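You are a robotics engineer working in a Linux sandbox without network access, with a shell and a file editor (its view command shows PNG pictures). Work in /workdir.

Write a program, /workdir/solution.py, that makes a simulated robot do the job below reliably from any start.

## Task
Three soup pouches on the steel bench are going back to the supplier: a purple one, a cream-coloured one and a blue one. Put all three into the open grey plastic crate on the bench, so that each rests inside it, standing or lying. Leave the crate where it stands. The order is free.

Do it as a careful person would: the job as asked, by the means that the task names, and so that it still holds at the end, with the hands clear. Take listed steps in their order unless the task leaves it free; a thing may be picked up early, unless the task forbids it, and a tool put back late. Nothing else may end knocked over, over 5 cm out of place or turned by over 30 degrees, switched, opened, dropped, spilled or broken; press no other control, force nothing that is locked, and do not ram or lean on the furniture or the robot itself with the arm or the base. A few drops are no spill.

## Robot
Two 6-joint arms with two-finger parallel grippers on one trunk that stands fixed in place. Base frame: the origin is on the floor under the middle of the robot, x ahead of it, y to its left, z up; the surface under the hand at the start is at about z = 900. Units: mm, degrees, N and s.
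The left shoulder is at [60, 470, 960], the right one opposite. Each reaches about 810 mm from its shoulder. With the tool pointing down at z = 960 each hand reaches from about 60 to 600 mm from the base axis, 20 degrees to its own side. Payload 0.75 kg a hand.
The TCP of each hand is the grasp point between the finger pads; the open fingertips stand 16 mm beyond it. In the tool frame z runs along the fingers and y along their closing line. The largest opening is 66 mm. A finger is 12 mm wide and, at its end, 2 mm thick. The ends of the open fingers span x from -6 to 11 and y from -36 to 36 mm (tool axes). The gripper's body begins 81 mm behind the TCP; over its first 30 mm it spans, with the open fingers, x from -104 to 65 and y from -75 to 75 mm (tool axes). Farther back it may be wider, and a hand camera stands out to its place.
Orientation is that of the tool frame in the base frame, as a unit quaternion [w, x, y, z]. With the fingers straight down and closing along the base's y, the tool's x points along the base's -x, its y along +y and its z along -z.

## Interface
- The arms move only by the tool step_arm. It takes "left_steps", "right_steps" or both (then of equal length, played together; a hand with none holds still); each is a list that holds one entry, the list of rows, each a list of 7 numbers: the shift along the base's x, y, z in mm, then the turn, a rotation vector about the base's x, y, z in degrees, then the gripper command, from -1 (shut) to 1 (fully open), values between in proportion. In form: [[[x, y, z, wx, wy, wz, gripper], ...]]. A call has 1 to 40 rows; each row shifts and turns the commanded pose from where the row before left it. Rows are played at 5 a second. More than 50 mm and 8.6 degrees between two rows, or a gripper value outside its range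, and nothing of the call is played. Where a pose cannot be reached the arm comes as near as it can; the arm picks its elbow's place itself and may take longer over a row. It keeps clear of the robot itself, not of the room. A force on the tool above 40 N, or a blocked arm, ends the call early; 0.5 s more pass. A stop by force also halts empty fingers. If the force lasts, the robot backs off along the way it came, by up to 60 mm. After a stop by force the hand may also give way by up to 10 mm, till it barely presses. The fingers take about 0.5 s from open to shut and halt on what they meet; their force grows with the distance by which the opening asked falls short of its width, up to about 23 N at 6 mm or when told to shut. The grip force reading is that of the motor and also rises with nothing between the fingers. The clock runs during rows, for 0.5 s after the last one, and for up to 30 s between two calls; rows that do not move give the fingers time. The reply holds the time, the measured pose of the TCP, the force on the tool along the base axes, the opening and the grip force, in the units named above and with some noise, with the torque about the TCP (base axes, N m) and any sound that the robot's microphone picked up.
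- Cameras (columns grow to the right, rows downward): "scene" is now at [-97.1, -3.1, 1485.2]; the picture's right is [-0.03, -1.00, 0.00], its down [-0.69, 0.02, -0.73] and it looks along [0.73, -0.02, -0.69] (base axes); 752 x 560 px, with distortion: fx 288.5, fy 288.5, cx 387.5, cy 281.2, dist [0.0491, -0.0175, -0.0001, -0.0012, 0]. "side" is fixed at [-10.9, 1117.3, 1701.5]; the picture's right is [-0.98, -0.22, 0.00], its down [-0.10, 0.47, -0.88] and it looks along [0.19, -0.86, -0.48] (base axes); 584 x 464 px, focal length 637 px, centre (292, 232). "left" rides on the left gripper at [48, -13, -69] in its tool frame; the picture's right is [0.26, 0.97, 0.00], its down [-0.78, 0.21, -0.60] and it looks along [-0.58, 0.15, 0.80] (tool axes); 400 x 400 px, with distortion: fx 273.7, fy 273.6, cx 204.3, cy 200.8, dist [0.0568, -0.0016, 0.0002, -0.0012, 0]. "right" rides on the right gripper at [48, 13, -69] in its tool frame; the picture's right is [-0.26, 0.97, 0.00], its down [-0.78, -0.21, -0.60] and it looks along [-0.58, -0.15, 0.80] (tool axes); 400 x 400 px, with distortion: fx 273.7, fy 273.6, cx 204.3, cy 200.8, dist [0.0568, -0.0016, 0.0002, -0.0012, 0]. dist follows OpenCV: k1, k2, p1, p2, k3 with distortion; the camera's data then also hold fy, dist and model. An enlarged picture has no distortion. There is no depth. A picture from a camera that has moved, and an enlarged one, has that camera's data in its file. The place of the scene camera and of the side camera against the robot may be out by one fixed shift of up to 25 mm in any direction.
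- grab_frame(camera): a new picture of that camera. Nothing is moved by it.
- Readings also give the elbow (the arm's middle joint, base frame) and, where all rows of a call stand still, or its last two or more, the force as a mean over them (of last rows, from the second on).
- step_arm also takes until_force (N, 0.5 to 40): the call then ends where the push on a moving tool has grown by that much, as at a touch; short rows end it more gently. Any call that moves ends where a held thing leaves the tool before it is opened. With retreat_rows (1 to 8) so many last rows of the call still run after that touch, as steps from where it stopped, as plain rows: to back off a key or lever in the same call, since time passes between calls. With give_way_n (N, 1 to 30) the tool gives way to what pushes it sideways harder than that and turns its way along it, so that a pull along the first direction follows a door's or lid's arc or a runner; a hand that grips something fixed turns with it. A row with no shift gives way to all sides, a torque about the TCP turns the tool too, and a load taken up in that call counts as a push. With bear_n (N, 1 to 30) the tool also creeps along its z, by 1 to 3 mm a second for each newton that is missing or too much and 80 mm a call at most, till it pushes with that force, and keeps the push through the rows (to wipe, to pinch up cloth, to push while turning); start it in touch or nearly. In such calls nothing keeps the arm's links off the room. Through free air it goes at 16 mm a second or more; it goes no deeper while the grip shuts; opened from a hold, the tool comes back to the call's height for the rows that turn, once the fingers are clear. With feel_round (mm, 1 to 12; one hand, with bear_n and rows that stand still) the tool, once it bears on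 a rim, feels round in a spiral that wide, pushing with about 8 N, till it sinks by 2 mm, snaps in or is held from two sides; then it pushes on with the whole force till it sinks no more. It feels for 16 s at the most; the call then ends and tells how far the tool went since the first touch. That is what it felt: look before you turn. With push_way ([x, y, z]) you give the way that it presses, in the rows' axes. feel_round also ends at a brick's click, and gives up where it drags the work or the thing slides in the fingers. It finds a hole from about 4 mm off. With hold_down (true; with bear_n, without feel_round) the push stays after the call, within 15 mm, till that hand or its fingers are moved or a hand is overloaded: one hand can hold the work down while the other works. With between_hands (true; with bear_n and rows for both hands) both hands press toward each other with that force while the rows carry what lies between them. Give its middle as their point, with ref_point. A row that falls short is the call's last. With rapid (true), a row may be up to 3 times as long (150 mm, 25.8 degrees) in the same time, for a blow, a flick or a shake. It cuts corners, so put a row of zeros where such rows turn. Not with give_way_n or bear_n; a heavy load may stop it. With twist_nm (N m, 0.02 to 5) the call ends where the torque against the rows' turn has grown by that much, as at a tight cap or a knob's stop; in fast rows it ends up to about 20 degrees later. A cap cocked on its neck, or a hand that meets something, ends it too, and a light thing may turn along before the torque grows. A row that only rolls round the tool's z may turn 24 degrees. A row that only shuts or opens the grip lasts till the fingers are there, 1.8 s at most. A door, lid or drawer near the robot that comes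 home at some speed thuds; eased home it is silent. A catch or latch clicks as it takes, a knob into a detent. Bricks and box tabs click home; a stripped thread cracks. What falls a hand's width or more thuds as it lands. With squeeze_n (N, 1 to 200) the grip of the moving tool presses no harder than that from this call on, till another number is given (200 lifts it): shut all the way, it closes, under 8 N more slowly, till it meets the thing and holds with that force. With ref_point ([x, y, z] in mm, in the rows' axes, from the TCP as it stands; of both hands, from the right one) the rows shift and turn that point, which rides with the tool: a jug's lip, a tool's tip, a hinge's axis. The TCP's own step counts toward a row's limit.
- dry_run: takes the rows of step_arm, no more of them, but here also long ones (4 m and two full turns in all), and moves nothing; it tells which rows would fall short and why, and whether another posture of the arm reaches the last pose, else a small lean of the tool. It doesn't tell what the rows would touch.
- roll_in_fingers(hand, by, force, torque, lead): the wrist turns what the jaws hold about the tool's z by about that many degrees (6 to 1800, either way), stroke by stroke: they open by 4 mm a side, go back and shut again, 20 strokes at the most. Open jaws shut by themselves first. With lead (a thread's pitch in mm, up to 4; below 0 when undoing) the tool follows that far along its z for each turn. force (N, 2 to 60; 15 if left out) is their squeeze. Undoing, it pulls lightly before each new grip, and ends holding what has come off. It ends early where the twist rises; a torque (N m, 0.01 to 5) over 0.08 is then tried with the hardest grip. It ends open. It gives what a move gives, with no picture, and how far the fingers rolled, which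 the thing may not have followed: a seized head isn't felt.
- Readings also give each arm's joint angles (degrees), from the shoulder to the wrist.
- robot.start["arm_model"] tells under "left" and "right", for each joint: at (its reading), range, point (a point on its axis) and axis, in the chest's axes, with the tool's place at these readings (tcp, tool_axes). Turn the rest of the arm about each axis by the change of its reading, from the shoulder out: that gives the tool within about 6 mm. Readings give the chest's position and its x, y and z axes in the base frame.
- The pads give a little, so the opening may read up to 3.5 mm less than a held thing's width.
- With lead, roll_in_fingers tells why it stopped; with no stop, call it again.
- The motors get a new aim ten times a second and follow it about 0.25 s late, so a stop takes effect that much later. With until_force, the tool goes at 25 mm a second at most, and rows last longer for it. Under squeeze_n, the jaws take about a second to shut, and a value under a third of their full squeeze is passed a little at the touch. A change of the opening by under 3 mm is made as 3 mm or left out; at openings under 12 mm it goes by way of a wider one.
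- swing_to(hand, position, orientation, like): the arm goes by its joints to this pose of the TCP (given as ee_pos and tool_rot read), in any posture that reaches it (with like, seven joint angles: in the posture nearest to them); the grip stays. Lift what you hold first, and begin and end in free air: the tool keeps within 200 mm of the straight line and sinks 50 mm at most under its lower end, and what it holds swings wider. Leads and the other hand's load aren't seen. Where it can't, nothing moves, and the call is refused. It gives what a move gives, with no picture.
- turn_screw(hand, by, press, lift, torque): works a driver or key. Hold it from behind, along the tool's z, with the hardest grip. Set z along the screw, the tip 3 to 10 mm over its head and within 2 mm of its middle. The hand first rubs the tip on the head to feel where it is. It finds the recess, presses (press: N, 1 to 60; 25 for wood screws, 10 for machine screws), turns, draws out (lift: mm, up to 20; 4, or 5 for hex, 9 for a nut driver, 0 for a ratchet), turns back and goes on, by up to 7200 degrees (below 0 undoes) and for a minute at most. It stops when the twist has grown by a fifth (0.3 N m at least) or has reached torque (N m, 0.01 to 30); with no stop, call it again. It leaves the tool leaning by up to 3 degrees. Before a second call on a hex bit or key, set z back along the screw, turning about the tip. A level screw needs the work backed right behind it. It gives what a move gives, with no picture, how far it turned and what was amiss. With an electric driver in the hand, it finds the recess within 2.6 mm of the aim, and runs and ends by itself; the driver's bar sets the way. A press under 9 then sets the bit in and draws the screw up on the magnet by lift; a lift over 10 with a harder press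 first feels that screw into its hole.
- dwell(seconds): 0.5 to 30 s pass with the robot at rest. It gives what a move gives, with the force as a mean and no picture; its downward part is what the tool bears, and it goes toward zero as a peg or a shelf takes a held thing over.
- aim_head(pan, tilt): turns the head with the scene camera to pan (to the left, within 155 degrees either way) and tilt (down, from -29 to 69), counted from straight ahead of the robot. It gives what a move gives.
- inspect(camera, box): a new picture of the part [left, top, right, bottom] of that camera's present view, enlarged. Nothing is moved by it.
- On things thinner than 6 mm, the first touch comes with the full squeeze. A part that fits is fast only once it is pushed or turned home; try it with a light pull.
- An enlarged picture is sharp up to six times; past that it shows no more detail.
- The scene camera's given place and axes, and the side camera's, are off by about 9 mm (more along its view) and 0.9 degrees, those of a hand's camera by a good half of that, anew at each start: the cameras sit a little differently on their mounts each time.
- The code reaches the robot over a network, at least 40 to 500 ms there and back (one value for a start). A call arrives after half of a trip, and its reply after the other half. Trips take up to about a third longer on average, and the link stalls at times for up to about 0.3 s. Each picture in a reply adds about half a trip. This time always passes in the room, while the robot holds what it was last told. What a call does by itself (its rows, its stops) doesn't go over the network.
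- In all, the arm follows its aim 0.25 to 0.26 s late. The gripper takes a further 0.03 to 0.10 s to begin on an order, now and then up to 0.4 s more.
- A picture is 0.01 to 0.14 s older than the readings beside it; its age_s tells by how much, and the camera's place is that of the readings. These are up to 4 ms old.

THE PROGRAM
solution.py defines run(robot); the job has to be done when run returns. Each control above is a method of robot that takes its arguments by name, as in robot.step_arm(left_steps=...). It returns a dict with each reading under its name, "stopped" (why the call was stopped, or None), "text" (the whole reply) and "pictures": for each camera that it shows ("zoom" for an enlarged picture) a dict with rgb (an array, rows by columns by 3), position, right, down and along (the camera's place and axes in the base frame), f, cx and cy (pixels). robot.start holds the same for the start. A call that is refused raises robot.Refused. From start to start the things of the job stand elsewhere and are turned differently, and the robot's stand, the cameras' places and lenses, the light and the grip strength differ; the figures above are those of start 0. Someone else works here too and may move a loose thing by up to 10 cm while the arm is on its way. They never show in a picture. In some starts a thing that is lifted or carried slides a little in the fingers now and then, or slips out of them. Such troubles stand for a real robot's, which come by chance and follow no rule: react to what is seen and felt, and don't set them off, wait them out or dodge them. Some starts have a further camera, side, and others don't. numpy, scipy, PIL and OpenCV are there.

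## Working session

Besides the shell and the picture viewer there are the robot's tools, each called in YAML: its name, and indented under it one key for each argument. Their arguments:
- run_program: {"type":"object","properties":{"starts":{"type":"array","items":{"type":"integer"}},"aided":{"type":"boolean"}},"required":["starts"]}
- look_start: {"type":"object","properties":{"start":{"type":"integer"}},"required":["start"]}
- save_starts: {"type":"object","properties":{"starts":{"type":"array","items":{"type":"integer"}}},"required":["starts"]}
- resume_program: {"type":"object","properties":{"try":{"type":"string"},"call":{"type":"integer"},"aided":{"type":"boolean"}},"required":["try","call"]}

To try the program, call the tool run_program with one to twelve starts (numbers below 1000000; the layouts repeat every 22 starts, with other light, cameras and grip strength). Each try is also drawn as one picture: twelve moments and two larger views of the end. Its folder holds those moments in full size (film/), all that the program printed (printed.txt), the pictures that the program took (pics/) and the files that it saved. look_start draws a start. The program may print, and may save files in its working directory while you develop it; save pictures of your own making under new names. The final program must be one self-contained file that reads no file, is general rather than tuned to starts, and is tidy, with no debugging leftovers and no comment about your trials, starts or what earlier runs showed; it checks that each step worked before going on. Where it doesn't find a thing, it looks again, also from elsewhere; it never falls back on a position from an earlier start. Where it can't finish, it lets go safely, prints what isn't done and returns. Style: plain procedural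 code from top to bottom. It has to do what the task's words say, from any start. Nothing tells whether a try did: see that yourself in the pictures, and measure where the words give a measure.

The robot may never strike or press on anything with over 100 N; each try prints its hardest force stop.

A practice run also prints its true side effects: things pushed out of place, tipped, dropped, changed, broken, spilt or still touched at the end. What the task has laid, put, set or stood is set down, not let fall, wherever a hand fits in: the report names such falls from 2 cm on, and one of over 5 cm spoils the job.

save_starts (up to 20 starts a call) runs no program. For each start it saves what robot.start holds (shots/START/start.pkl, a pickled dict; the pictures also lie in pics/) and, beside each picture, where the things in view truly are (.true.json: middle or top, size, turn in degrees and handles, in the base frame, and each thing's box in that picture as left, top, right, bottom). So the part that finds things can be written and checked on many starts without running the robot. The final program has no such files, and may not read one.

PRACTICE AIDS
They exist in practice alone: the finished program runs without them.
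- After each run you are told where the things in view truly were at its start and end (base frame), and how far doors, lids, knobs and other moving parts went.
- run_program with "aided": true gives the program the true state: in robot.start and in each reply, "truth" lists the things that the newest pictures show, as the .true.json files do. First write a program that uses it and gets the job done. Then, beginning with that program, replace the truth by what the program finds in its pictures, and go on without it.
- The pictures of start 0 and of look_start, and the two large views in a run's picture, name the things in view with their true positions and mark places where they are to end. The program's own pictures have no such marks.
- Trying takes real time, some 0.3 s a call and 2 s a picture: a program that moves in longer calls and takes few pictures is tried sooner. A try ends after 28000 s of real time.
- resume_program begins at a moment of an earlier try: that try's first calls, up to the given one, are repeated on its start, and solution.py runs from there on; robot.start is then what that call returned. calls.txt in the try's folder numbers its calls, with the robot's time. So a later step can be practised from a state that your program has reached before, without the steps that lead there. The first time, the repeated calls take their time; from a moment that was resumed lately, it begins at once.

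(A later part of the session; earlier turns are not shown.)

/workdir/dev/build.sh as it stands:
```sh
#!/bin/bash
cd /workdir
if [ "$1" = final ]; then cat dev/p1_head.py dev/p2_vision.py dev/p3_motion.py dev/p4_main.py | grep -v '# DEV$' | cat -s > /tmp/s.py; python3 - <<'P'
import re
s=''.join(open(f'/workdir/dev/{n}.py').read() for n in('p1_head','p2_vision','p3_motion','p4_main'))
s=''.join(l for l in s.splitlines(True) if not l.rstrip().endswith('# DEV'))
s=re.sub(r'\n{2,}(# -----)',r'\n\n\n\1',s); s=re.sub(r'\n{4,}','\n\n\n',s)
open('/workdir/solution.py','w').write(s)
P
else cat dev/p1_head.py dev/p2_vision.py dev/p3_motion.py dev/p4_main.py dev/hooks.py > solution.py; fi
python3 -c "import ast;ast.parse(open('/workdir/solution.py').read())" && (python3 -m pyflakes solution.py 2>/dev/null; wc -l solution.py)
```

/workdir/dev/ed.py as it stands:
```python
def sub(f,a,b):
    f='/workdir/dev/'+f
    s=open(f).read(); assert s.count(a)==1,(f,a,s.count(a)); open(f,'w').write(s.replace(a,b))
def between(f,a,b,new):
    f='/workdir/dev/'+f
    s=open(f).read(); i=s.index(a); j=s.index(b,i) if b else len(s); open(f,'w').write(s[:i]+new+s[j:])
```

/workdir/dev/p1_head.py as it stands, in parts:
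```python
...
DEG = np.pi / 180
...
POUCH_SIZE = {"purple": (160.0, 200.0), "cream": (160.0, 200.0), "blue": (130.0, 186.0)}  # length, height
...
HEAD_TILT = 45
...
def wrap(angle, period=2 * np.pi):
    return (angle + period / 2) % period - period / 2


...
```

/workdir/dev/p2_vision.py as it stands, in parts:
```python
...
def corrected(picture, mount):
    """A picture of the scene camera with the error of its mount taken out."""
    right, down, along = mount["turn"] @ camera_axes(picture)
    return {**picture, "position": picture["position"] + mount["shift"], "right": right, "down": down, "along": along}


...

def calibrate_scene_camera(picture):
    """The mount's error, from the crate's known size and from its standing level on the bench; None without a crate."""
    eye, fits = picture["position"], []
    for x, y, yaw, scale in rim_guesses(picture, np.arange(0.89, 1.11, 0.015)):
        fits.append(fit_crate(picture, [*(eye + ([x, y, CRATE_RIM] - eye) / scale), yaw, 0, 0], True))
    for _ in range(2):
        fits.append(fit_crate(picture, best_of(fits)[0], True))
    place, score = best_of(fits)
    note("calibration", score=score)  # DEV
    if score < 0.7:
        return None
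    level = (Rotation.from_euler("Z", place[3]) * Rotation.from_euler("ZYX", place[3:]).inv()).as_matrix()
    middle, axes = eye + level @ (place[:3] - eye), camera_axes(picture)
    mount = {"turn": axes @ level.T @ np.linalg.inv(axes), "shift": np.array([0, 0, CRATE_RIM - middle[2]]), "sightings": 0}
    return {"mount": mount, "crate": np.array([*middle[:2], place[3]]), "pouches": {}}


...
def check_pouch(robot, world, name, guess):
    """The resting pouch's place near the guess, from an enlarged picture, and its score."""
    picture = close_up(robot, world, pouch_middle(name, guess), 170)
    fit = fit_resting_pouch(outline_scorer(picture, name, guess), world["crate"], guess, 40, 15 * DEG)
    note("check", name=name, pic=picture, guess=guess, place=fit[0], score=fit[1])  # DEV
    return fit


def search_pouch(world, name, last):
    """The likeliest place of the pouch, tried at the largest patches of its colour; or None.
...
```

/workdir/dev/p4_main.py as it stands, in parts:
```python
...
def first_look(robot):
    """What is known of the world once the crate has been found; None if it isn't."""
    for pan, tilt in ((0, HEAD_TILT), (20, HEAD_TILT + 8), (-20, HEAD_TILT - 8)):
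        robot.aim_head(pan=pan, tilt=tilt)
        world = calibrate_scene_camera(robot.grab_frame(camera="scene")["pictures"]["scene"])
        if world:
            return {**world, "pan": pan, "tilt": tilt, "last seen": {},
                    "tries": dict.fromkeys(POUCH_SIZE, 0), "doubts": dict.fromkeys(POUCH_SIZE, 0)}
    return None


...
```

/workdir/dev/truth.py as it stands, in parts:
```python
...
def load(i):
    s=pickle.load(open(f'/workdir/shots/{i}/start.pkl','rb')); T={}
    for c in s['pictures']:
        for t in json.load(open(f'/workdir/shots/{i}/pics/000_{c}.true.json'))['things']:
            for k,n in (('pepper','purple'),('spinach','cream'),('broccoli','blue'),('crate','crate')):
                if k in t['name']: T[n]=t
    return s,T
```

save_starts:
  starts: [40,41,42,43,44,45,46,47,48,49,50,51,52,53,54,55,56,57,58,59]

```text
shots/40: start.pkl, pics/000_scene.true.json, pics/000_right.true.json, pics/000_left.true.json, pics/000_side.true.json
shots/41: start.pkl, pics/000_scene.true.json, pics/000_right.true.json, pics/000_left.true.json, pics/000_side.true.json
shots/42: start.pkl, pics/000_scene.true.json, pics/000_right.true.json, pics/000_left.true.json, pics/000_side.true.json
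shots/43: start.pkl, pics/000_scene.true.json, pics/000_right.true.json, pics/000_left.true.json, pics/000_side.true.json
shots/44: start.pkl, pics/000_scene.true.json, pics/000_right.true.json, pics/000_left.true.json, pics/000_side.true.json
shots/45: start.pkl, pics/000_scene.true.json, pics/000_right.true.json, pics/000_left.true.json, pics/000_side.true.json
shots/46: start.pkl, pics/000_scene.true.json, pics/000_right.true.json, pics/000_left.true.json, pics/000_side.true.json
shots/47: start.pkl, pics/000_scene.true.json, pics/000_right.true.json, pics/000_left.true.json, pics/000_side.true.json
shots/48: start.pkl, pics/000_scene.true.json, pics/000_right.true.json, pics/000_left.true.json, pics/000_side.true.json
shots/49: start.pkl, pics/000_scene.true.json, pics/000_right.true.json, pics/000_left.true.json, pics/000_side.true.json
shots/50: start.pkl, pics/000_scene.true.json, pics/000_right.true.json, pics/000_left.true.json, pics/000_side.true.json
shots/51: start.pkl, pics/000_scene.true.json, pics/000_right.true.json, pics/000_left.true.json, pics/000_side.true.json
shots/52: start.pkl, pics/000_scene.true.json, pics/000_right.true.json, pics/000_left.true.json, pics/000_side.true.json
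shots/53: start.pkl, pics/000_scene.true.json, pics/000_right.true.json, pics/000_left.true.json, pics/000_side.true.json
shots/54: start.pkl, pics/000_scene.true.json, pics/000_right.true.json, pics/000_left.true.json, pics/000_side.true.json
shots/55: start.pkl, pics/000_scene.true.json, pics/000_right.true.json, pics/000_left.true.json, pics/000_side.true.json
shots/56: start.pkl, pics/000_scene.true.json, pics/000_right.true.json, pics/000_left.true.json, pics/000_side.true.json
shots/57: start.pkl, pics/000_scene.true.json, pics/000_right.true.json, pics/000_left.true.json, pics/000_side.true.json
shots/58: start.pkl, pics/000_scene.true.json, pics/000_right.true.json, pics/000_left.true.json, pics/000_side.true.json
shots/59: start.pkl, pics/000_scene.true.json, pics/000_right.true.json, pics/000_left.true.json, pics/000_side.true.json
```

save_starts:
  starts: [60,61,62,63,64,65,66,67,68,69,70,71,72,73,74,75,76,77,78,79]

```text
shots/60: start.pkl, pics/000_scene.true.json, pics/000_right.true.json, pics/000_left.true.json, pics/000_side.true.json
shots/61: start.pkl, pics/000_scene.true.json, pics/000_right.true.json, pics/000_left.true.json, pics/000_side.true.json
shots/62: start.pkl, pics/000_scene.true.json, pics/000_right.true.json, pics/000_left.true.json, pics/000_side.true.json
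shots/63: start.pkl, pics/000_scene.true.json, pics/000_right.true.json, pics/000_left.true.json, pics/000_side.true.json
shots/64: start.pkl, pics/000_scene.true.json, pics/000_right.true.json, pics/000_left.true.json, pics/000_side.true.json
shots/65: start.pkl, pics/000_scene.true.json, pics/000_right.true.json, pics/000_left.true.json, pics/000_side.true.json
shots/66: start.pkl, pics/000_scene.true.json, pics/000_right.true.json, pics/000_left.true.json, pics/000_side.true.json
shots/67: start.pkl, pics/000_scene.true.json, pics/000_right.true.json, pics/000_left.true.json, pics/000_side.true.json
shots/68: start.pkl, pics/000_scene.true.json, pics/000_right.true.json, pics/000_left.true.json, pics/000_side.true.json
shots/69: start.pkl, pics/000_scene.true.json, pics/000_right.true.json, pics/000_left.true.json, pics/000_side.true.json
shots/70: start.pkl, pics/000_scene.true.json, pics/000_right.true.json, pics/000_left.true.json, pics/000_side.true.json
shots/71: start.pkl, pics/000_scene.true.json, pics/000_right.true.json, pics/000_left.true.json, pics/000_side.true.json
shots/72: start.pkl, pics/000_scene.true.json, pics/000_right.true.json, pics/000_left.true.json, pics/000_side.true.json
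shots/73: start.pkl, pics/000_scene.true.json, pics/000_right.true.json, pics/000_left.true.json, pics/000_side.true.json
shots/74: start.pkl, pics/000_scene.true.json, pics/000_right.true.json, pics/000_left.true.json, pics/000_side.true.json
shots/75: start.pkl, pics/000_scene.true.json, pics/000_right.true.json, pics/000_left.true.json, pics/000_side.true.json
shots/76: start.pkl, pics/000_scene.true.json, pics/000_right.true.json, pics/000_left.true.json, pics/000_side.true.json
shots/77: start.pkl, pics/000_scene.true.json, pics/000_right.true.json, pics/000_left.true.json, pics/000_side.true.json
shots/78: start.pkl, pics/000_scene.true.json, pics/000_right.true.json, pics/000_left.true.json, pics/000_side.true.json
shots/79: start.pkl, pics/000_scene.true.json, pics/000_right.true.json, pics/000_left.true.json, pics/000_side.true.json
```

```bash
cd /workdir && cat dev/t_scene.py dev/truth.py; python3 - <<'E'
import glob,numpy as np
from PIL import Image
for cam in ('scene','left','right'):
    R=[]
    for d in glob.glob('/workdir/shots/*'):
        f=glob.glob(f'{d}/pics/*_{cam}.png')
        if f: a=np.array(Image.open(f[0])); R.append((int(np.median(a)),round(float((a.min(2)>=250).mean()),2),int(d.split('/')[-1])))
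    R.sort(); print(cam,len(R),R[:4],R[len(R)//2],R[-6:])
E
```

```text
import sys; sys.path.insert(0,'dev')
import time,pickle
exec(open('dev/p1_head.py').read()+open('dev/p2_vision.py').read())
from truth import load
N={}
def note(tag,**k): N[tag]=k
def close_up(robot,world,p,r): return world['picture']
W={}
for i in range(int(sys.argv[1]),int(sys.argv[2])):
    s,T=load(i); pic=s['pictures']['scene']; t0=time.time(); w=calibrate_scene_camera(pic); t1=time.time()
    w['picture']=corrected(pic,w['mount']); ce=w['crate'][:2]-T['crate']['centre'][:2]
    c2=find_crate(w['picture'],w['crate'])
    out='%2d cal %.2f/%.2f %s dz %.0f %.1fs'%(i,N['calibration']['score'],N['crate']['score'],np.round(ce),w['mount']['shift'][2],t1-t0)
    for n in POUCH_SIZE:
        p,sc=find_pouch(None,w,n); t=T[n]; w['pouches'][n]=p
        out+=' | %s %.2f'%(n[0],sc)+('' if p is None else ' %s %.0f'%(np.round(p[:2]-t['centre'][:2]-ce),wrap(p[3]/DEG-t['yaw'],180)))
    print(out,'%.1fs'%(time.time()-t1),flush=True); W[i]=w
pickle.dump(W,open(f'dev/W{sys.argv[1]}.pkl','wb'))
import json,pickle,numpy as np
def load(i):
    s=pickle.load(open(f'/workdir/shots/{i}/start.pkl','rb')); T={}
    for c in s['pictures']:
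        for t in json.load(open(f'/workdir/shots/{i}/pics/000_{c}.true.json'))['things']:
            for k,n in (('pepper','purple'),('spinach','cream'),('broccoli','blue'),('crate','crate')):
                if k in t['name']: T[n]=t
    return s,T
scene 80 [(59, 0.0, 68), (83, 0.0, 21), (83, 0.0, 55), (83, 0.0, 65)] (103, 0.0, 69) [(122, 0.01, 35), (124, 0.0, 36), (126, 0.0, 33), (131, 0.0, 45), (134, 0.0, 74), (135, 0.01, 27)]
left 80 [(109, 0.0, 47), (110, 0.0, 12), (111, 0.0, 73), (112, 0.0, 30)] (130, 0.0, 59) [(150, 0.04, 42), (152, 0.0, 74), (156, 0.07, 37), (159, 0.06, 53), (168, 0.08, 28), (254, 0.67, 48)]
right 80 [(78, 0.0, 49), (90, 0.0, 60), (91, 0.0, 19), (91, 0.0, 40)] (109, 0.0, 22) [(134, 0.02, 9), (136, 0.01, 76), (137, 0.0, 5), (142, 0.02, 77), (142, 0.03, 15), (146, 0.02, 11)]
```

```bash
cd /workdir && cat > dev/t_scene.py <<'E'
import sys; sys.path.insert(0,'dev')
import time,pickle
exec(open('dev/p1_head.py').read()+open('dev/p2_vision.py').read())
from truth import load
N={}
def note(tag,**k): N[tag]=k
def close_up(robot,world,p,r): return world['picture']
gain=float(sys.argv[1])
for i in map(int,sys.argv[2:]):
    s,T=load(i); pic=dict(s['pictures']['scene'])
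    g=1 if gain==1 else gain*103/np.median(pic['rgb'])
    pic['rgb']=np.clip(pic['rgb']*float(g),0,255).astype(np.uint8); w=calibrate_scene_camera(pic)
    if w is None: print(i,'NO CRATE %.2f'%N['calibration']['score'],flush=True); continue
    w['picture']=corrected(pic,w['mount']); ce=w['crate'][:2]-T['crate']['centre'][:2]
    out='%d cal%.2f e%d'%(i,N['calibration']['score'],np.linalg.norm(ce))
    for n in POUCH_SIZE:
        q=search_pouch(w,n,None); t=T[n]
        if q is None: out+=' | %s NONE'%n[0]; continue
        p,sc=check_pouch(None,w,n,q); e=np.linalg.norm(p[:2]-t['centre'][:2]-ce); a=abs(wrap(p[3]/DEG-t['yaw'],180))
        out+=' | %s%.2f'%(n[0],sc)+(' BAD %d %d'%(e,a) if e>18 or a>8 else '')
    print(out,flush=True)
E
export OMP_NUM_THREADS=1; (python3 dev/t_scene.py 1 $(seq 40 59) > /tmp/a.txt & python3 dev/t_scene.py 1 $(seq 60 79) > /tmp/b.txt; wait); cat /tmp/a.txt /tmp/b.txt | paste - - 
```

```text
40 cal0.91 e9 | p1.19 | c0.82 | b0.61	41 cal0.89 e3 | p0.98 | c1.09 | b0.84
42 cal0.87 e11 | p1.28 | c0.97 | b1.16	43 cal0.83 e31 | p1.16 | c0.70 | b0.87
44 cal0.92 e17 | p1.26 | c0.91 | b0.94	45 cal0.89 e13 | p0.68 | c0.81 | b0.91
46 cal0.89 e9 | p0.95 | c1.14 | b1.00	47 cal0.90 e12 | p0.64 | c1.08 | b1.13
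48 cal0.89 e14 | p1.00 | c0.95 | b1.22	49 cal0.87 e20 | p0.66 | c0.85 | b0.66
50 cal0.89 e11 | p1.09 | c0.88 | b1.02	51 cal0.92 e13 | p1.14 | c1.20 | b0.84
52 cal0.85 e7 | p0.75 | c1.01 | b1.10	53 cal0.90 e3 | p1.20 | c0.84 | b1.05
54 cal0.87 e9 | p0.64 | c0.98 | b1.02	55 cal0.86 e1 | p0.94 | c0.97 | b0.83
56 cal0.89 e7 | p1.04 | c0.79 | b0.94	57 cal0.86 e12 | p0.80 | c0.86 | b1.14
58 cal0.92 e11 | p0.82 | c0.67 | b1.14	59 cal0.90 e10 | p0.99 | c1.13 | b0.86
60 cal0.91 e17 | p0.49 BAD 27 6 | c0.70 | b0.71	61 cal0.88 e14 | p0.86 | c0.74 | b0.68
62 cal0.91 e11 | p1.22 | c0.81 | b0.58	63 cal0.91 e14 | p0.99 | c1.10 | b0.92
64 cal0.88 e8 | p1.26 | c1.04 | b1.12	65 cal0.85 e8 | p1.19 | c0.74 | b0.92
66 cal0.88 e9 | p1.25 | c0.90 | b0.89	67 cal0.88 e5 | p0.71 | c0.86 | b0.91
68 cal0.87 e2 | p0.91 | c1.08 | b1.04	69 cal0.88 e4 | p0.69 | c1.02 | b1.06
70 cal0.87 e10 | p1.02 | c0.92 | b1.22	71 cal0.90 e11 | p0.67 | c0.84 | b0.65
72 cal0.87 e10 | p1.07 | c0.88 | b0.98	73 cal0.92 e12 | p1.14 | c1.17 | b0.81
74 cal0.89 e9 | p0.88 | c1.07 | b1.14	75 cal0.91 e19 | p1.21 | c0.81 | b1.08
76 cal0.88 e4 | p0.69 | c0.94 | b1.02	77 cal0.87 e5 | p0.96 | c1.04 | b0.87
78 cal0.88 e10 | p1.04 | c0.77 | b0.91	79 cal0.86 e13 | p0.78 | c0.85 | b1.16
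```

```bash
cd /workdir; export OMP_NUM_THREADS=1; (python3 dev/t_scene.py 1.9 $(seq 40 51) > /tmp/a.txt & (python3 dev/t_scene.py 0.45 $(seq 40 45); python3 dev/t_scene.py 1.5 $(seq 46 51)) > /tmp/b.txt; wait); paste /tmp/a.txt /tmp/b.txt
```

```text
40 NO CRATE 0.56	40 cal0.90 e10 | p1.17 | c0.78 | b0.58
41 NO CRATE 0.68	41 cal0.87 e3 | p0.95 | c1.08 | b0.79
42 NO CRATE 0.67	42 cal0.85 e11 | p1.24 | c0.97 | b1.13
43 NO CRATE 0.62	43 cal0.81 e31 | p1.11 | c0.68 | b0.84
44 NO CRATE 0.65	44 cal0.91 e16 | p1.23 | c0.90 | b0.91
45 cal0.73 e23 | p0.63 BAD 5 9 | c0.67 BAD 18 0 | b0.90	45 cal0.87 e12 | p0.62 | c0.78 | b0.87
46 cal0.78 e11 | p0.96 | c0.83 | b0.91	46 cal0.90 e9 | p0.96 | c1.11 | b0.99
47 NO CRATE 0.63	47 cal0.83 e13 | p0.63 | c0.90 | b1.12
48 NO CRATE 0.68	48 cal0.87 e14 | p1.00 | c0.93 | b1.22
49 NO CRATE 0.65	49 cal0.85 e22 | p0.68 | c0.79 | b0.67
50 NO CRATE 0.62	50 cal0.85 e11 | p1.09 | c0.86 | b1.01
51 NO CRATE 0.65	51 cal0.84 e15 | p1.13 | c0.69 | b0.86
```

```bash
cd /workdir; export OMP_NUM_THREADS=1; sed "s/open('dev\/p2_vision.py').read()/open('dev\/p2_vision.py').read().replace('score < 0.7','score < 0.3')/" dev/t_scene.py > /tmp/ts.py; (python3 /tmp/ts.py 1.9 $(seq 40 51) > /tmp/a.txt & python3 /tmp/ts.py 2.2 $(seq 40 51) > /tmp/b.txt; wait); paste /tmp/a.txt /tmp/b.txt; python3 - <<'E'
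import numpy as np,cv2,glob
a=cv2.imread('/workdir/shots/40/pics/000_scene.png'); b=np.clip(a*1.9*103/np.median(a),0,255).astype(np.uint8)
c=cv2.imread('/workdir/shots/48/pics/000_left.png'); d=cv2.imread('/workdir/shots/26/pics/000_left.png')
cv2.imwrite('/workdir/dev/a.png',np.hstack([b,cv2.resize(np.vstack([c,d]),(280,560))]))
m=(c<245)&(d>20); print(np.percentile((c/np.maximum(d,1))[m],[25,50,75]))
E
```

```text
40 cal0.56 e29 | p1.05 | c0.50 BAD 603 10 | b0.53 BAD 1196 56	40 cal0.36 e479 | p0.78 BAD 458 2 | c0.46 BAD 480 58 | b0.47 BAD 713 55
41 cal0.68 e13 | p0.89 | c0.79 | b0.83	41 cal0.59 e17 | p0.89 | c0.58 | b0.70
42 cal0.67 e13 | p1.20 | c0.49 BAD 376 6 | b1.08	42 cal0.53 e30 | p1.14 | c0.44 BAD 399 9 | b0.94
43 cal0.62 e24 | p0.98 | c0.50 BAD 332 89 | b0.74	43 cal0.41 e516 | p1.08 BAD 523 3 | c0.47 BAD 402 88 | b0.81 BAD 520 1
44 cal0.65 e24 | p1.11 | c0.50 BAD 142 32 | b0.87	44 cal0.51 e32 | p1.15 | c0.40 BAD 310 65 | b0.79 BAD 19 2
45 cal0.73 e23 | p0.63 BAD 5 9 | c0.67 BAD 18 0 | b0.90	45 cal0.62 e30 | p0.61 BAD 6 9 | c0.47 BAD 359 16 | b0.89
46 cal0.78 e11 | p0.96 | c0.83 | b0.91	46 cal0.69 e31 | p0.95 | c0.49 | b0.76
47 cal0.63 e13 | p0.46 BAD 21 12 | c0.57 | b1.05	47 cal0.51 e26 | p0.42 BAD 10 13 | c0.46 BAD 352 6 | b0.91
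48 cal0.68 e15 | p0.96 | c0.86 | b1.24	48 cal0.58 e32 | p0.97 | c0.62 | b1.13
49 cal0.65 e29 | p0.66 | c0.51 BAD 283 83 | b0.60	49 cal0.52 e16 | p0.62 | c0.45 BAD 331 89 | b0.45
50 cal0.62 e4 | p1.04 | c0.62 | b0.91	50 cal0.52 e10 | p0.98 | c0.50 BAD 385 78 | b0.81
51 cal0.65 e5 | p0.96 | c0.64 | b0.82	51 cal0.52 e10 | p0.61 BAD 22 0 | c0.43 BAD 545 68 | b0.76 BAD 18 2
[2.28571429 2.6875     3.06451613]
```

View /workdir/dev/a.png

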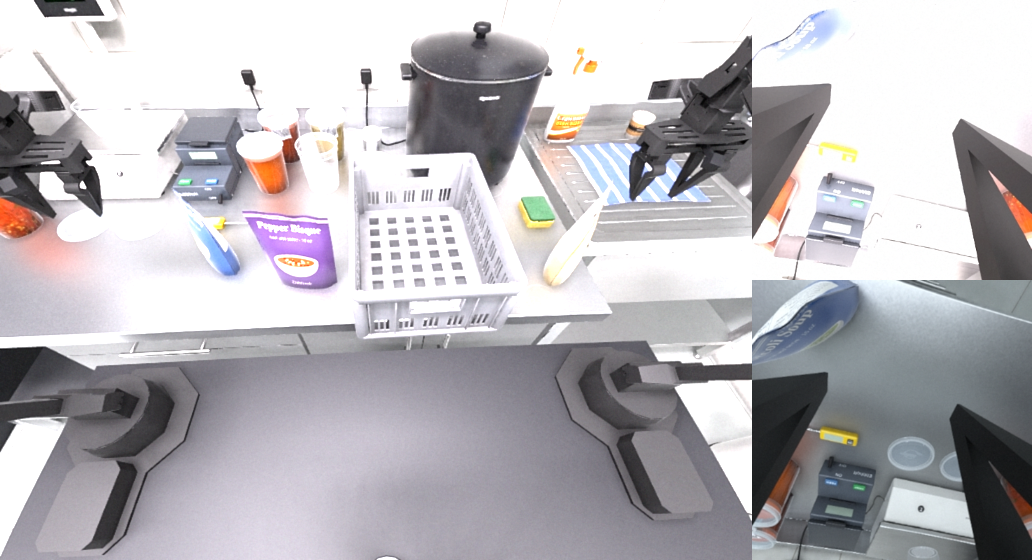

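```bash
cd /workdir/dev && cat > /tmp/e.py <<'E'
from ed import *
sub('p2_vision.py','def calibrate_scene_camera(picture):','def calibrate_scene_camera(picture, least_score):')
sub('p2_vision.py','    if score < 0.7:\n        return None\n    level','    if score < least_score:\n        return None\n    level')
sub('p4_main.py','''    for pan, tilt in ((0, HEAD_TILT), (20, HEAD_TILT + 8), (-20, HEAD_TILT - 8)):''','''    for pan, tilt, least_score in ((0, HEAD_TILT, 0.7), (20, HEAD_TILT + 8, 0.7), (-20, HEAD_TILT - 8, 0.7), (0, HEAD_TILT, 0.5)):''')
sub('p4_main.py','''["pictures"]["scene"])
        if world:''','''["pictures"]["scene"], least_score)
        if world:''')
sub('t_scene.py','calibrate_scene_camera(pic)','calibrate_scene_camera(pic,0.5)')
E
PYTHONPATH=. python3 /tmp/e.py && cd /workdir && dev/build.sh
```

```text
1022 solution.py
```

run_program:
  starts: [28,48,68,60,62,43,49,54]
  aided: true

```text
start 28: the program ran to its end; ended at 280 s after 97 calls; force stops 0; side effects: none; picture: runs/031_start28/film.png
truly, at the start (base frame, mm): pepper bisque pouch middle [402.0, 267.0, 1000.0], turned 149.0 degrees; returns crate middle [490.0, -60.0, 985.0], turned -174.0 degrees; spinach soup pouch middle [415.0, -370.0, 1000.0], turned -30.0 degrees; broccoli soup pouch middle [344.0, 486.0, 993.0], turned 95.0 degrees; thermometer key middle [630.0, 520.0, 919.0], slid to -0.0 (shut 0.0, open 2.0); probe thermometer middle [630.0, 430.0, 909.0], turned -90.0 degrees; sponge middle [628.0, -390.0, 916.0]
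truly, at the end (base frame, mm): pepper bisque pouch middle [420.0, -14.0, 1012.0], turned 143.0 degrees; returns crate middle [490.0, -60.0, 985.0], turned -174.0 degrees; spinach soup pouch middle [536.0, -113.0, 1012.0], turned 41.0 degrees; broccoli soup pouch middle [393.0, -102.0, 1005.0], turned -57.0 degrees
truly, parts that move: thermometer key slides from 0 (shut) to 2 (open) mm: -0 at the start, -0 to -0 on the way, -0 at the end; printer switch turns from -24 (shut) to 24 (open) degrees: -24 at the start, -24 to -24 on the way, -24 at the end; print key slides from 0 (shut) to 2 (open) mm: -0 at the start, -0 to -0 on the way, -0 at the end; feed key slides from 0 (shut) to 2 (open) mm: -0 at the start, -0 to -0 on the way, -0 at the end; top bench drawer unit drawer slides from 0 (shut) to 635 (open) mm: 0 at the start, 0 to 0 on the way, 0 at the end; soup kettle heat dial turns from 210 (shut) to 0 (open) degrees: 140 at the start, 140 to 140 on the way, 140 at the end
All three pouches are in the crate.
looks 3 plans 3 helds 3

start 48: the program ran to its end; ended at 365 s after 127 calls; force stops 0; side effects: none; picture: runs/031_start48/film.png
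truly, at the start (base frame, mm): pepper bisque pouch middle [420.0, 131.0, 1000.0], turned -17.0 degrees; returns crate middle [442.0, -156.0, 985.0], turned -89.0 degrees; spinach soup pouch middle [393.0, -449.0, 1000.0], turned 178.0 degrees; broccoli soup pouch middle [328.0, 356.0, 993.0], turned 136.0 degrees; sponge middle [578.0, -490.0, 916.0]; thermometer key middle [580.0, 420.0, 919.0], slid to -0.0 (shut 0.0, open 2.0); probe thermometer middle [580.0, 330.0, 909.0], turned -90.0 degrees; tub lid middle [595.0, 570.0, 904.0], turned -90.0 degrees; soup kettle heat dial middle [668.0, -320.0, 952.0], turned to 140.0 degrees (shut 210.0, open 0.0); print key middle [699.0, 465.0, 954.0], slid to -0.0 (shut 0.0, open 2.0)
truly, at the end (base frame, mm): pepper bisque pouch middle [347.0, -99.0, 1012.0], turned -65.0 degrees; returns crate middle [442.0, -155.0, 985.0], turned -89.0 degrees; spinach soup pouch middle [472.0, -211.0, 1012.0], turned -113.0 degrees; broccoli soup pouch middle [375.0, -17.0, 1005.0], turned 142.0 degrees
truly, parts that move: thermometer key slides from 0 (shut) to 2 (open) mm: -0 at the start, -0 to -0 on the way, -0 at the end; soup kettle heat dial turns from 210 (shut) to 0 (open) degrees: 140 at the start, 140 to 140 on the way, 140 at the end; print key slides from 0 (shut) to 2 (open) mm: -0 at the start, -0 to -0 on the way, -0 at the end; printer switch turns from -24 (shut) to 24 (open) degrees: -24 at the start, -24 to -24 on the way, -24 at the end; feed key slides from 0 (shut) to 2 (open) mm: -0 at the start, -0 to -0 on the way, -0 at the end; top bench drawer unit drawer slides from 0 (shut) to 635 (open) mm: 0 at the start, 0 to 0 on the way, 0 at the end
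All three pouches are in the crate.
looks 6 plans 4 helds 3

start 68: the program ran to its end; ended at 252 s after 93 calls; force stops 0; side effects: none; picture: runs/031_start68/film.png
truly, at the start (base frame, mm): pepper bisque pouch middle [396.0, 253.0, 1000.0], turned -3.0 degrees; returns crate middle [468.0, -23.0, 985.0], turned -87.0 degrees; spinach soup pouch middle [423.0, -394.0, 1000.0], turned 73.0 degrees; broccoli soup pouch middle [411.0, 377.0, 993.0], turned -107.0 degrees; sponge middle [578.0, -440.0, 916.0]; thermometer key middle [580.0, 470.0, 919.0], slid to -0.0 (shut 0.0, open 2.0); probe thermometer middle [580.0, 380.0, 909.0], turned -90.0 degrees; tub lid middle [595.0, 620.0, 904.0], turned -90.0 degrees; printer switch middle [670.0, 430.0, 918.0], turned to -24.0 degrees (shut -24.0, open 24.0); feed key middle [699.0, 445.0, 954.0], slid to -0.0 (shut 0.0, open 2.0)
truly, at the end (base frame, mm): pepper bisque pouch middle [416.0, 35.0, 1012.0], turned -72.0 degrees; returns crate middle [468.0, -23.0, 985.0], turned -87.0 degrees; spinach soup pouch middle [479.0, -118.0, 1012.0], turned 19.0 degrees; broccoli soup pouch middle [523.0, 39.0, 1005.0], turned -50.0 degrees
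truly, parts that move: thermometer key slides from 0 (shut) to 2 (open) mm: -0 at the start, -0 to -0 on the way, -0 at the end; printer switch turns from -24 (shut) to 24 (open) degrees: -24 at the start, -24 to -24 on the way, -24 at the end; feed key slides from 0 (shut) to 2 (open) mm: -0 at the start, -0 to -0 on the way, -0 at the end; print key slides from 0 (shut) to 2 (open) mm: -0 at the start, -0 to -0 on the way, -0 at the end; top bench drawer unit drawer slides from 0 (shut) to 635 (open) mm: 0 at the start, 0 to 0 on the way, 0 at the end; soup kettle heat dial turns from 210 (shut) to 0 (open) degrees: 140 at the start, 140 to 140 on the way, 140 at the end
All three pouches are in the crate.
looks 3 plans 3 helds 3

start 60: the program ran to its end; ended at 245 s after 101 calls; force stops 0; side effects: none; picture: runs/031_start60/film.png
truly, at the start (base frame, mm): pepper bisque pouch middle [372.0, 231.0, 1000.0], turned -155.0 degrees; returns crate middle [340.0, -50.0, 985.0], turned -90.0 degrees; spinach soup pouch middle [303.0, -330.0, 1000.0], turned -29.0 degrees; broccoli soup pouch middle [402.0, 385.0, 993.0], turned 52.0 degrees; thermometer key middle [530.0, 470.0, 919.0], slid to -0.0 (shut 0.0, open 2.0); sponge middle [528.0, -440.0, 916.0]; probe thermometer middle [530.0, 380.0, 909.0], turned -90.0 degrees; tub lid middle [545.0, 620.0, 904.0], turned -90.0 degrees; printer switch middle [620.0, 430.0, 918.0], turned to -24.0 degrees (shut -24.0, open 24.0); feed key middle [649.0, 445.0, 954.0], slid to -0.0 (shut 0.0, open 2.0); print key middle [649.0, 515.0, 954.0], slid to -0.0 (shut 0.0, open 2.0); soup kettle heat dial middle [618.0, -270.0, 952.0], turned to 140.0 degrees (shut 210.0, open 0.0)
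truly, at the end (base frame, mm): pepper bisque pouch middle [394.0, 9.0, 1012.0], turned 109.0 degrees; returns crate middle [340.0, -50.0, 985.0], turned -90.0 degrees; spinach soup pouch middle [364.0, -161.0, 1012.0], turned 18.0 degrees; broccoli soup pouch middle [291.0, -37.0, 1005.0], turned -77.0 degrees
truly, parts that move: thermometer key slides from 0 (shut) to 2 (open) mm: -0 at the start, -0 to -0 on the way, -0 at the end; printer switch turns from -24 (shut) to 24 (open) degrees: -24 at the start, -24 to -24 on the way, -24 at the end; feed key slides from 0 (shut) to 2 (open) mm: -0 at the start, -0 to -0 on the way, -0 at the end; print key slides from 0 (shut) to 2 (open) mm: -0 at the start, -0 to -0 on the way, -0 at the end; soup kettle heat dial turns from 210 (shut) to 0 (open) degrees: 140 at the start, 140 to 140 on the way, 140 at the end; top bench drawer unit drawer slides from 0 (shut) to 635 (open) mm: 0 at the start, 0 to 0 on the way, 0 at the end; shop scale tare button slides from 0 (shut) to 2 (open) mm: -0 at the start, -0 to -0 on the way, -0 at the end; printer cover turns from 0 (shut) to 100 (open) degrees: -0 at the start, -0 to -0 on the way, -0 at the end
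All three pouches are in the crate.
looks 3 plans 3 helds 3

start 62: the program ran to its end; ended at 278 s after 94 calls; force stops 0; side effects: none; picture: runs/031_start62/film.png
truly, at the start (base frame, mm): pepper bisque pouch middle [338.0, 165.0, 1000.0], turned -99.0 degrees; returns crate middle [371.0, -100.0, 985.0], turned -179.0 degrees; spinach soup pouch middle [348.0, -441.0, 1000.0], turned -37.0 degrees; broccoli soup pouch middle [403.0, 372.0, 993.0], turned -139.0 degrees; thermometer key middle [530.0, 470.0, 919.0], slid to -0.0 (shut 0.0, open 2.0); sponge middle [528.0, -440.0, 916.0]; probe thermometer middle [530.0, 380.0, 909.0], turned -90.0 degrees; tub lid middle [545.0, 620.0, 904.0], turned -90.0 degrees; printer switch middle [620.0, 430.0, 918.0], turned to -24.0 degrees (shut -24.0, open 24.0); feed key middle [649.0, 445.0, 954.0], slid to -0.0 (shut 0.0, open 2.0); print key middle [649.0, 515.0, 954.0], slid to -0.0 (shut 0.0, open 2.0); soup kettle heat dial middle [618.0, -270.0, 952.0], turned to 140.0 degrees (shut 210.0, open 0.0)
truly, at the end (base frame, mm): pepper bisque pouch middle [250.0, -82.0, 1012.0], turned -77.0 degrees; returns crate middle [371.0, -100.0, 985.0], turned -179.0 degrees; spinach soup pouch middle [418.0, -161.0, 1012.0], turned 19.0 degrees; broccoli soup pouch middle [346.0, -45.0, 1005.0], turned 140.0 degrees
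truly, parts that move: thermometer key slides from 0 (shut) to 2 (open) mm: -0 at the start, -0 to -0 on the way, -0 at the end; printer switch turns from -24 (shut) to 24 (open) degrees: -24 at the start, -24 to -24 on the way, -24 at the end; feed key slides from 0 (shut) to 2 (open) mm: -0 at the start, -0 to -0 on the way, -0 at the end; print key slides from 0 (shut) to 2 (open) mm: -0 at the start, -0 to -0 on the way, -0 at the end; soup kettle heat dial turns from 210 (shut) to 0 (open) degrees: 140 at the start, 140 to 140 on the way, 140 at the end; top bench drawer unit drawer slides from 0 (shut) to 635 (open) mm: 0 at the start, 0 to 0 on the way, 0 at the end; printer cover turns from 0 (shut) to 100 (open) degrees: -0 at the start, -0 to -0 on the way, -0 at the end
All three pouches are in the crate.
looks 3 plans 3 helds 3

start 43: the program ran to its end; ended at 282 s after 97 calls; force stops 0; side effects: none; picture: runs/031_start43/film.png
truly, at the start (base frame, mm): pepper bisque pouch middle [402.0, 316.0, 1000.0], turned -16.0 degrees; returns crate middle [435.0, -21.0, 985.0], turned 91.0 degrees; spinach soup pouch middle [439.0, -275.0, 1000.0], turned 0.0 degrees; broccoli soup pouch middle [454.0, 440.0, 993.0], turned 161.0 degrees; thermometer key middle [580.0, 470.0, 919.0], slid to -0.0 (shut 0.0, open 2.0); sponge middle [578.0, -440.0, 916.0]; probe thermometer middle [580.0, 380.0, 909.0], turned -90.0 degrees; tub lid middle [595.0, 620.0, 904.0], turned -90.0 degrees; printer switch middle [670.0, 430.0, 918.0], turned to -24.0 degrees (shut -24.0, open 24.0); feed key middle [699.0, 445.0, 954.0], slid to -0.0 (shut 0.0, open 2.0)
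truly, at the end (base frame, mm): pepper bisque pouch middle [481.0, 47.0, 1012.0], turned -57.0 degrees; returns crate middle [435.0, -21.0, 985.0], turned 91.0 degrees; spinach soup pouch middle [433.0, -114.0, 1012.0], turned 24.0 degrees; broccoli soup pouch middle [356.0, 70.0, 1005.0], turned 119.0 degrees
truly, parts that move: thermometer key slides from 0 (shut) to 2 (open) mm: -0 at the start, -0 to -0 on the way, -0 at the end; printer switch turns from -24 (shut) to 24 (open) degrees: -24 at the start, -24 to -24 on the way, -24 at the end; feed key slides from 0 (shut) to 2 (open) mm: -0 at the start, -0 to -0 on the way, -0 at the end; print key slides from 0 (shut) to 2 (open) mm: -0 at the start, -0 to -0 on the way, -0 at the end; top bench drawer unit drawer slides from 0 (shut) to 635 (open) mm: 0 at the start, 0 to 0 on the way, 0 at the end; soup kettle heat dial turns from 210 (shut) to 0 (open) degrees: 140 at the start, 140 to 140 on the way, 140 at the end; shop scale tare button slides from 0 (shut) to 2 (open) mm: -0 at the start, -0 to -0 on the way, -0 at the end
All three pouches are in the crate.
looks 3 plans 3 helds 3

start 49: the program ran to its end; ended at 305 s after 116 calls; force stops 0; side effects: none; picture: runs/031_start49/film.png
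truly, at the start (base frame, mm): pepper bisque pouch middle [425.0, 223.0, 1000.0], turned -176.0 degrees; returns crate middle [434.0, -59.0, 985.0], turned -179.0 degrees; spinach soup pouch middle [479.0, -343.0, 1000.0], turned -6.0 degrees; broccoli soup pouch middle [389.0, 349.0, 993.0], turned -156.0 degrees; thermometer key middle [580.0, 470.0, 919.0], slid to -0.0 (shut 0.0, open 2.0); sponge middle [578.0, -440.0, 916.0]; probe thermometer middle [580.0, 380.0, 909.0], turned -90.0 degrees; tub lid middle [595.0, 620.0, 904.0], turned -90.0 degrees; printer switch middle [670.0, 430.0, 918.0], turned to -24.0 degrees (shut -24.0, open 24.0); feed key middle [699.0, 445.0, 954.0], slid to -0.0 (shut 0.0, open 2.0)
truly, at the end (base frame, mm): pepper bisque pouch middle [329.0, -45.0, 1012.0], turned 115.0 degrees; returns crate middle [434.0, -59.0, 985.0], turned -179.0 degrees; spinach soup pouch middle [503.0, -118.0, 1012.0], turned 24.0 degrees; broccoli soup pouch middle [422.0, -3.0, 1005.0], turned 146.0 degrees
truly, parts that move: thermometer key slides from 0 (shut) to 2 (open) mm: -0 at the start, -0 to -0 on the way, -0 at the end; printer switch turns from -24 (shut) to 24 (open) degrees: -24 at the start, -24 to -24 on the way, -24 at the end; feed key slides from 0 (shut) to 2 (open) mm: -0 at the start, -0 to -0 on the way, -0 at the end; print key slides from 0 (shut) to 2 (open) mm: -0 at the start, -0 to -0 on the way, -0 at the end; top bench drawer unit drawer slides from 0 (shut) to 635 (open) mm: 0 at the start, 0 to 0 on the way, 0 at the end; soup kettle heat dial turns from 210 (shut) to 0 (open) degrees: 140 at the start, 140 to 140 on the way, 140 at the end
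      STOP stopped in row 16 (left hand): the held thing left the tool; the commanded  (420 219 1091 5 14) w5.9 F6 | ahead -15 aside 2 down 87 dyaw -5 tilt 0 foot 904
All three pouches are in the crate.
looks 4 plans 4 helds 3

start 54: the program ran to its end; ended at 267 s after 97 calls; force stops 0; side effects: none; picture: runs/031_start54/film.png
truly, at the start (base frame, mm): pepper bisque pouch middle [396.0, 223.0, 1000.0], turned 8.0 degrees; returns crate middle [412.0, -52.0, 985.0], turned 90.0 degrees; spinach soup pouch middle [329.0, -410.0, 1000.0], turned -8.0 degrees; broccoli soup pouch middle [430.0, 389.0, 993.0], turned 128.0 degrees; thermometer key middle [580.0, 470.0, 919.0], slid to -0.0 (shut 0.0, open 2.0); sponge middle [578.0, -440.0, 916.0]; probe thermometer middle [580.0, 380.0, 909.0], turned -90.0 degrees; tub lid middle [595.0, 620.0, 904.0], turned -90.0 degrees; printer switch middle [670.0, 430.0, 918.0], turned to -24.0 degrees (shut -24.0, open 24.0); feed key middle [699.0, 445.0, 954.0], slid to -0.0 (shut 0.0, open 2.0)
truly, at the end (base frame, mm): pepper bisque pouch middle [404.0, 47.0, 1012.0], turned -31.0 degrees; returns crate middle [412.0, -52.0, 985.0], turned 89.0 degrees; spinach soup pouch middle [469.0, -127.0, 1012.0], turned 62.0 degrees; broccoli soup pouch middle [360.0, -57.0, 1005.0], turned 107.0 degrees
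truly, parts that move: thermometer key slides from 0 (shut) to 2 (open) mm: -0 at the start, -0 to -0 on the way, -0 at the end; printer switch turns from -24 (shut) to 24 (open) degrees: -24 at the start, -24 to -24 on the way, -24 at the end; feed key slides from 0 (shut) to 2 (open) mm: -0 at the start, -0 to -0 on the way, -0 at the end; print key slides from 0 (shut) to 2 (open) mm: -0 at the start, -0 to -0 on the way, -0 at the end; top bench drawer unit drawer slides from 0 (shut) to 635 (open) mm: 0 at the start, 0 to 0 on the way, 0 at the end; shop scale tare button slides from 0 (shut) to 2 (open) mm: -0 at the start, -0 to -0 on the way, -0 at the end; soup kettle heat dial turns from 210 (shut) to 0 (open) degrees: 140 at the start, 140 to 140 on the way, 140 at the end
All three pouches are in the crate.
looks 3 plans 3 helds 3
```

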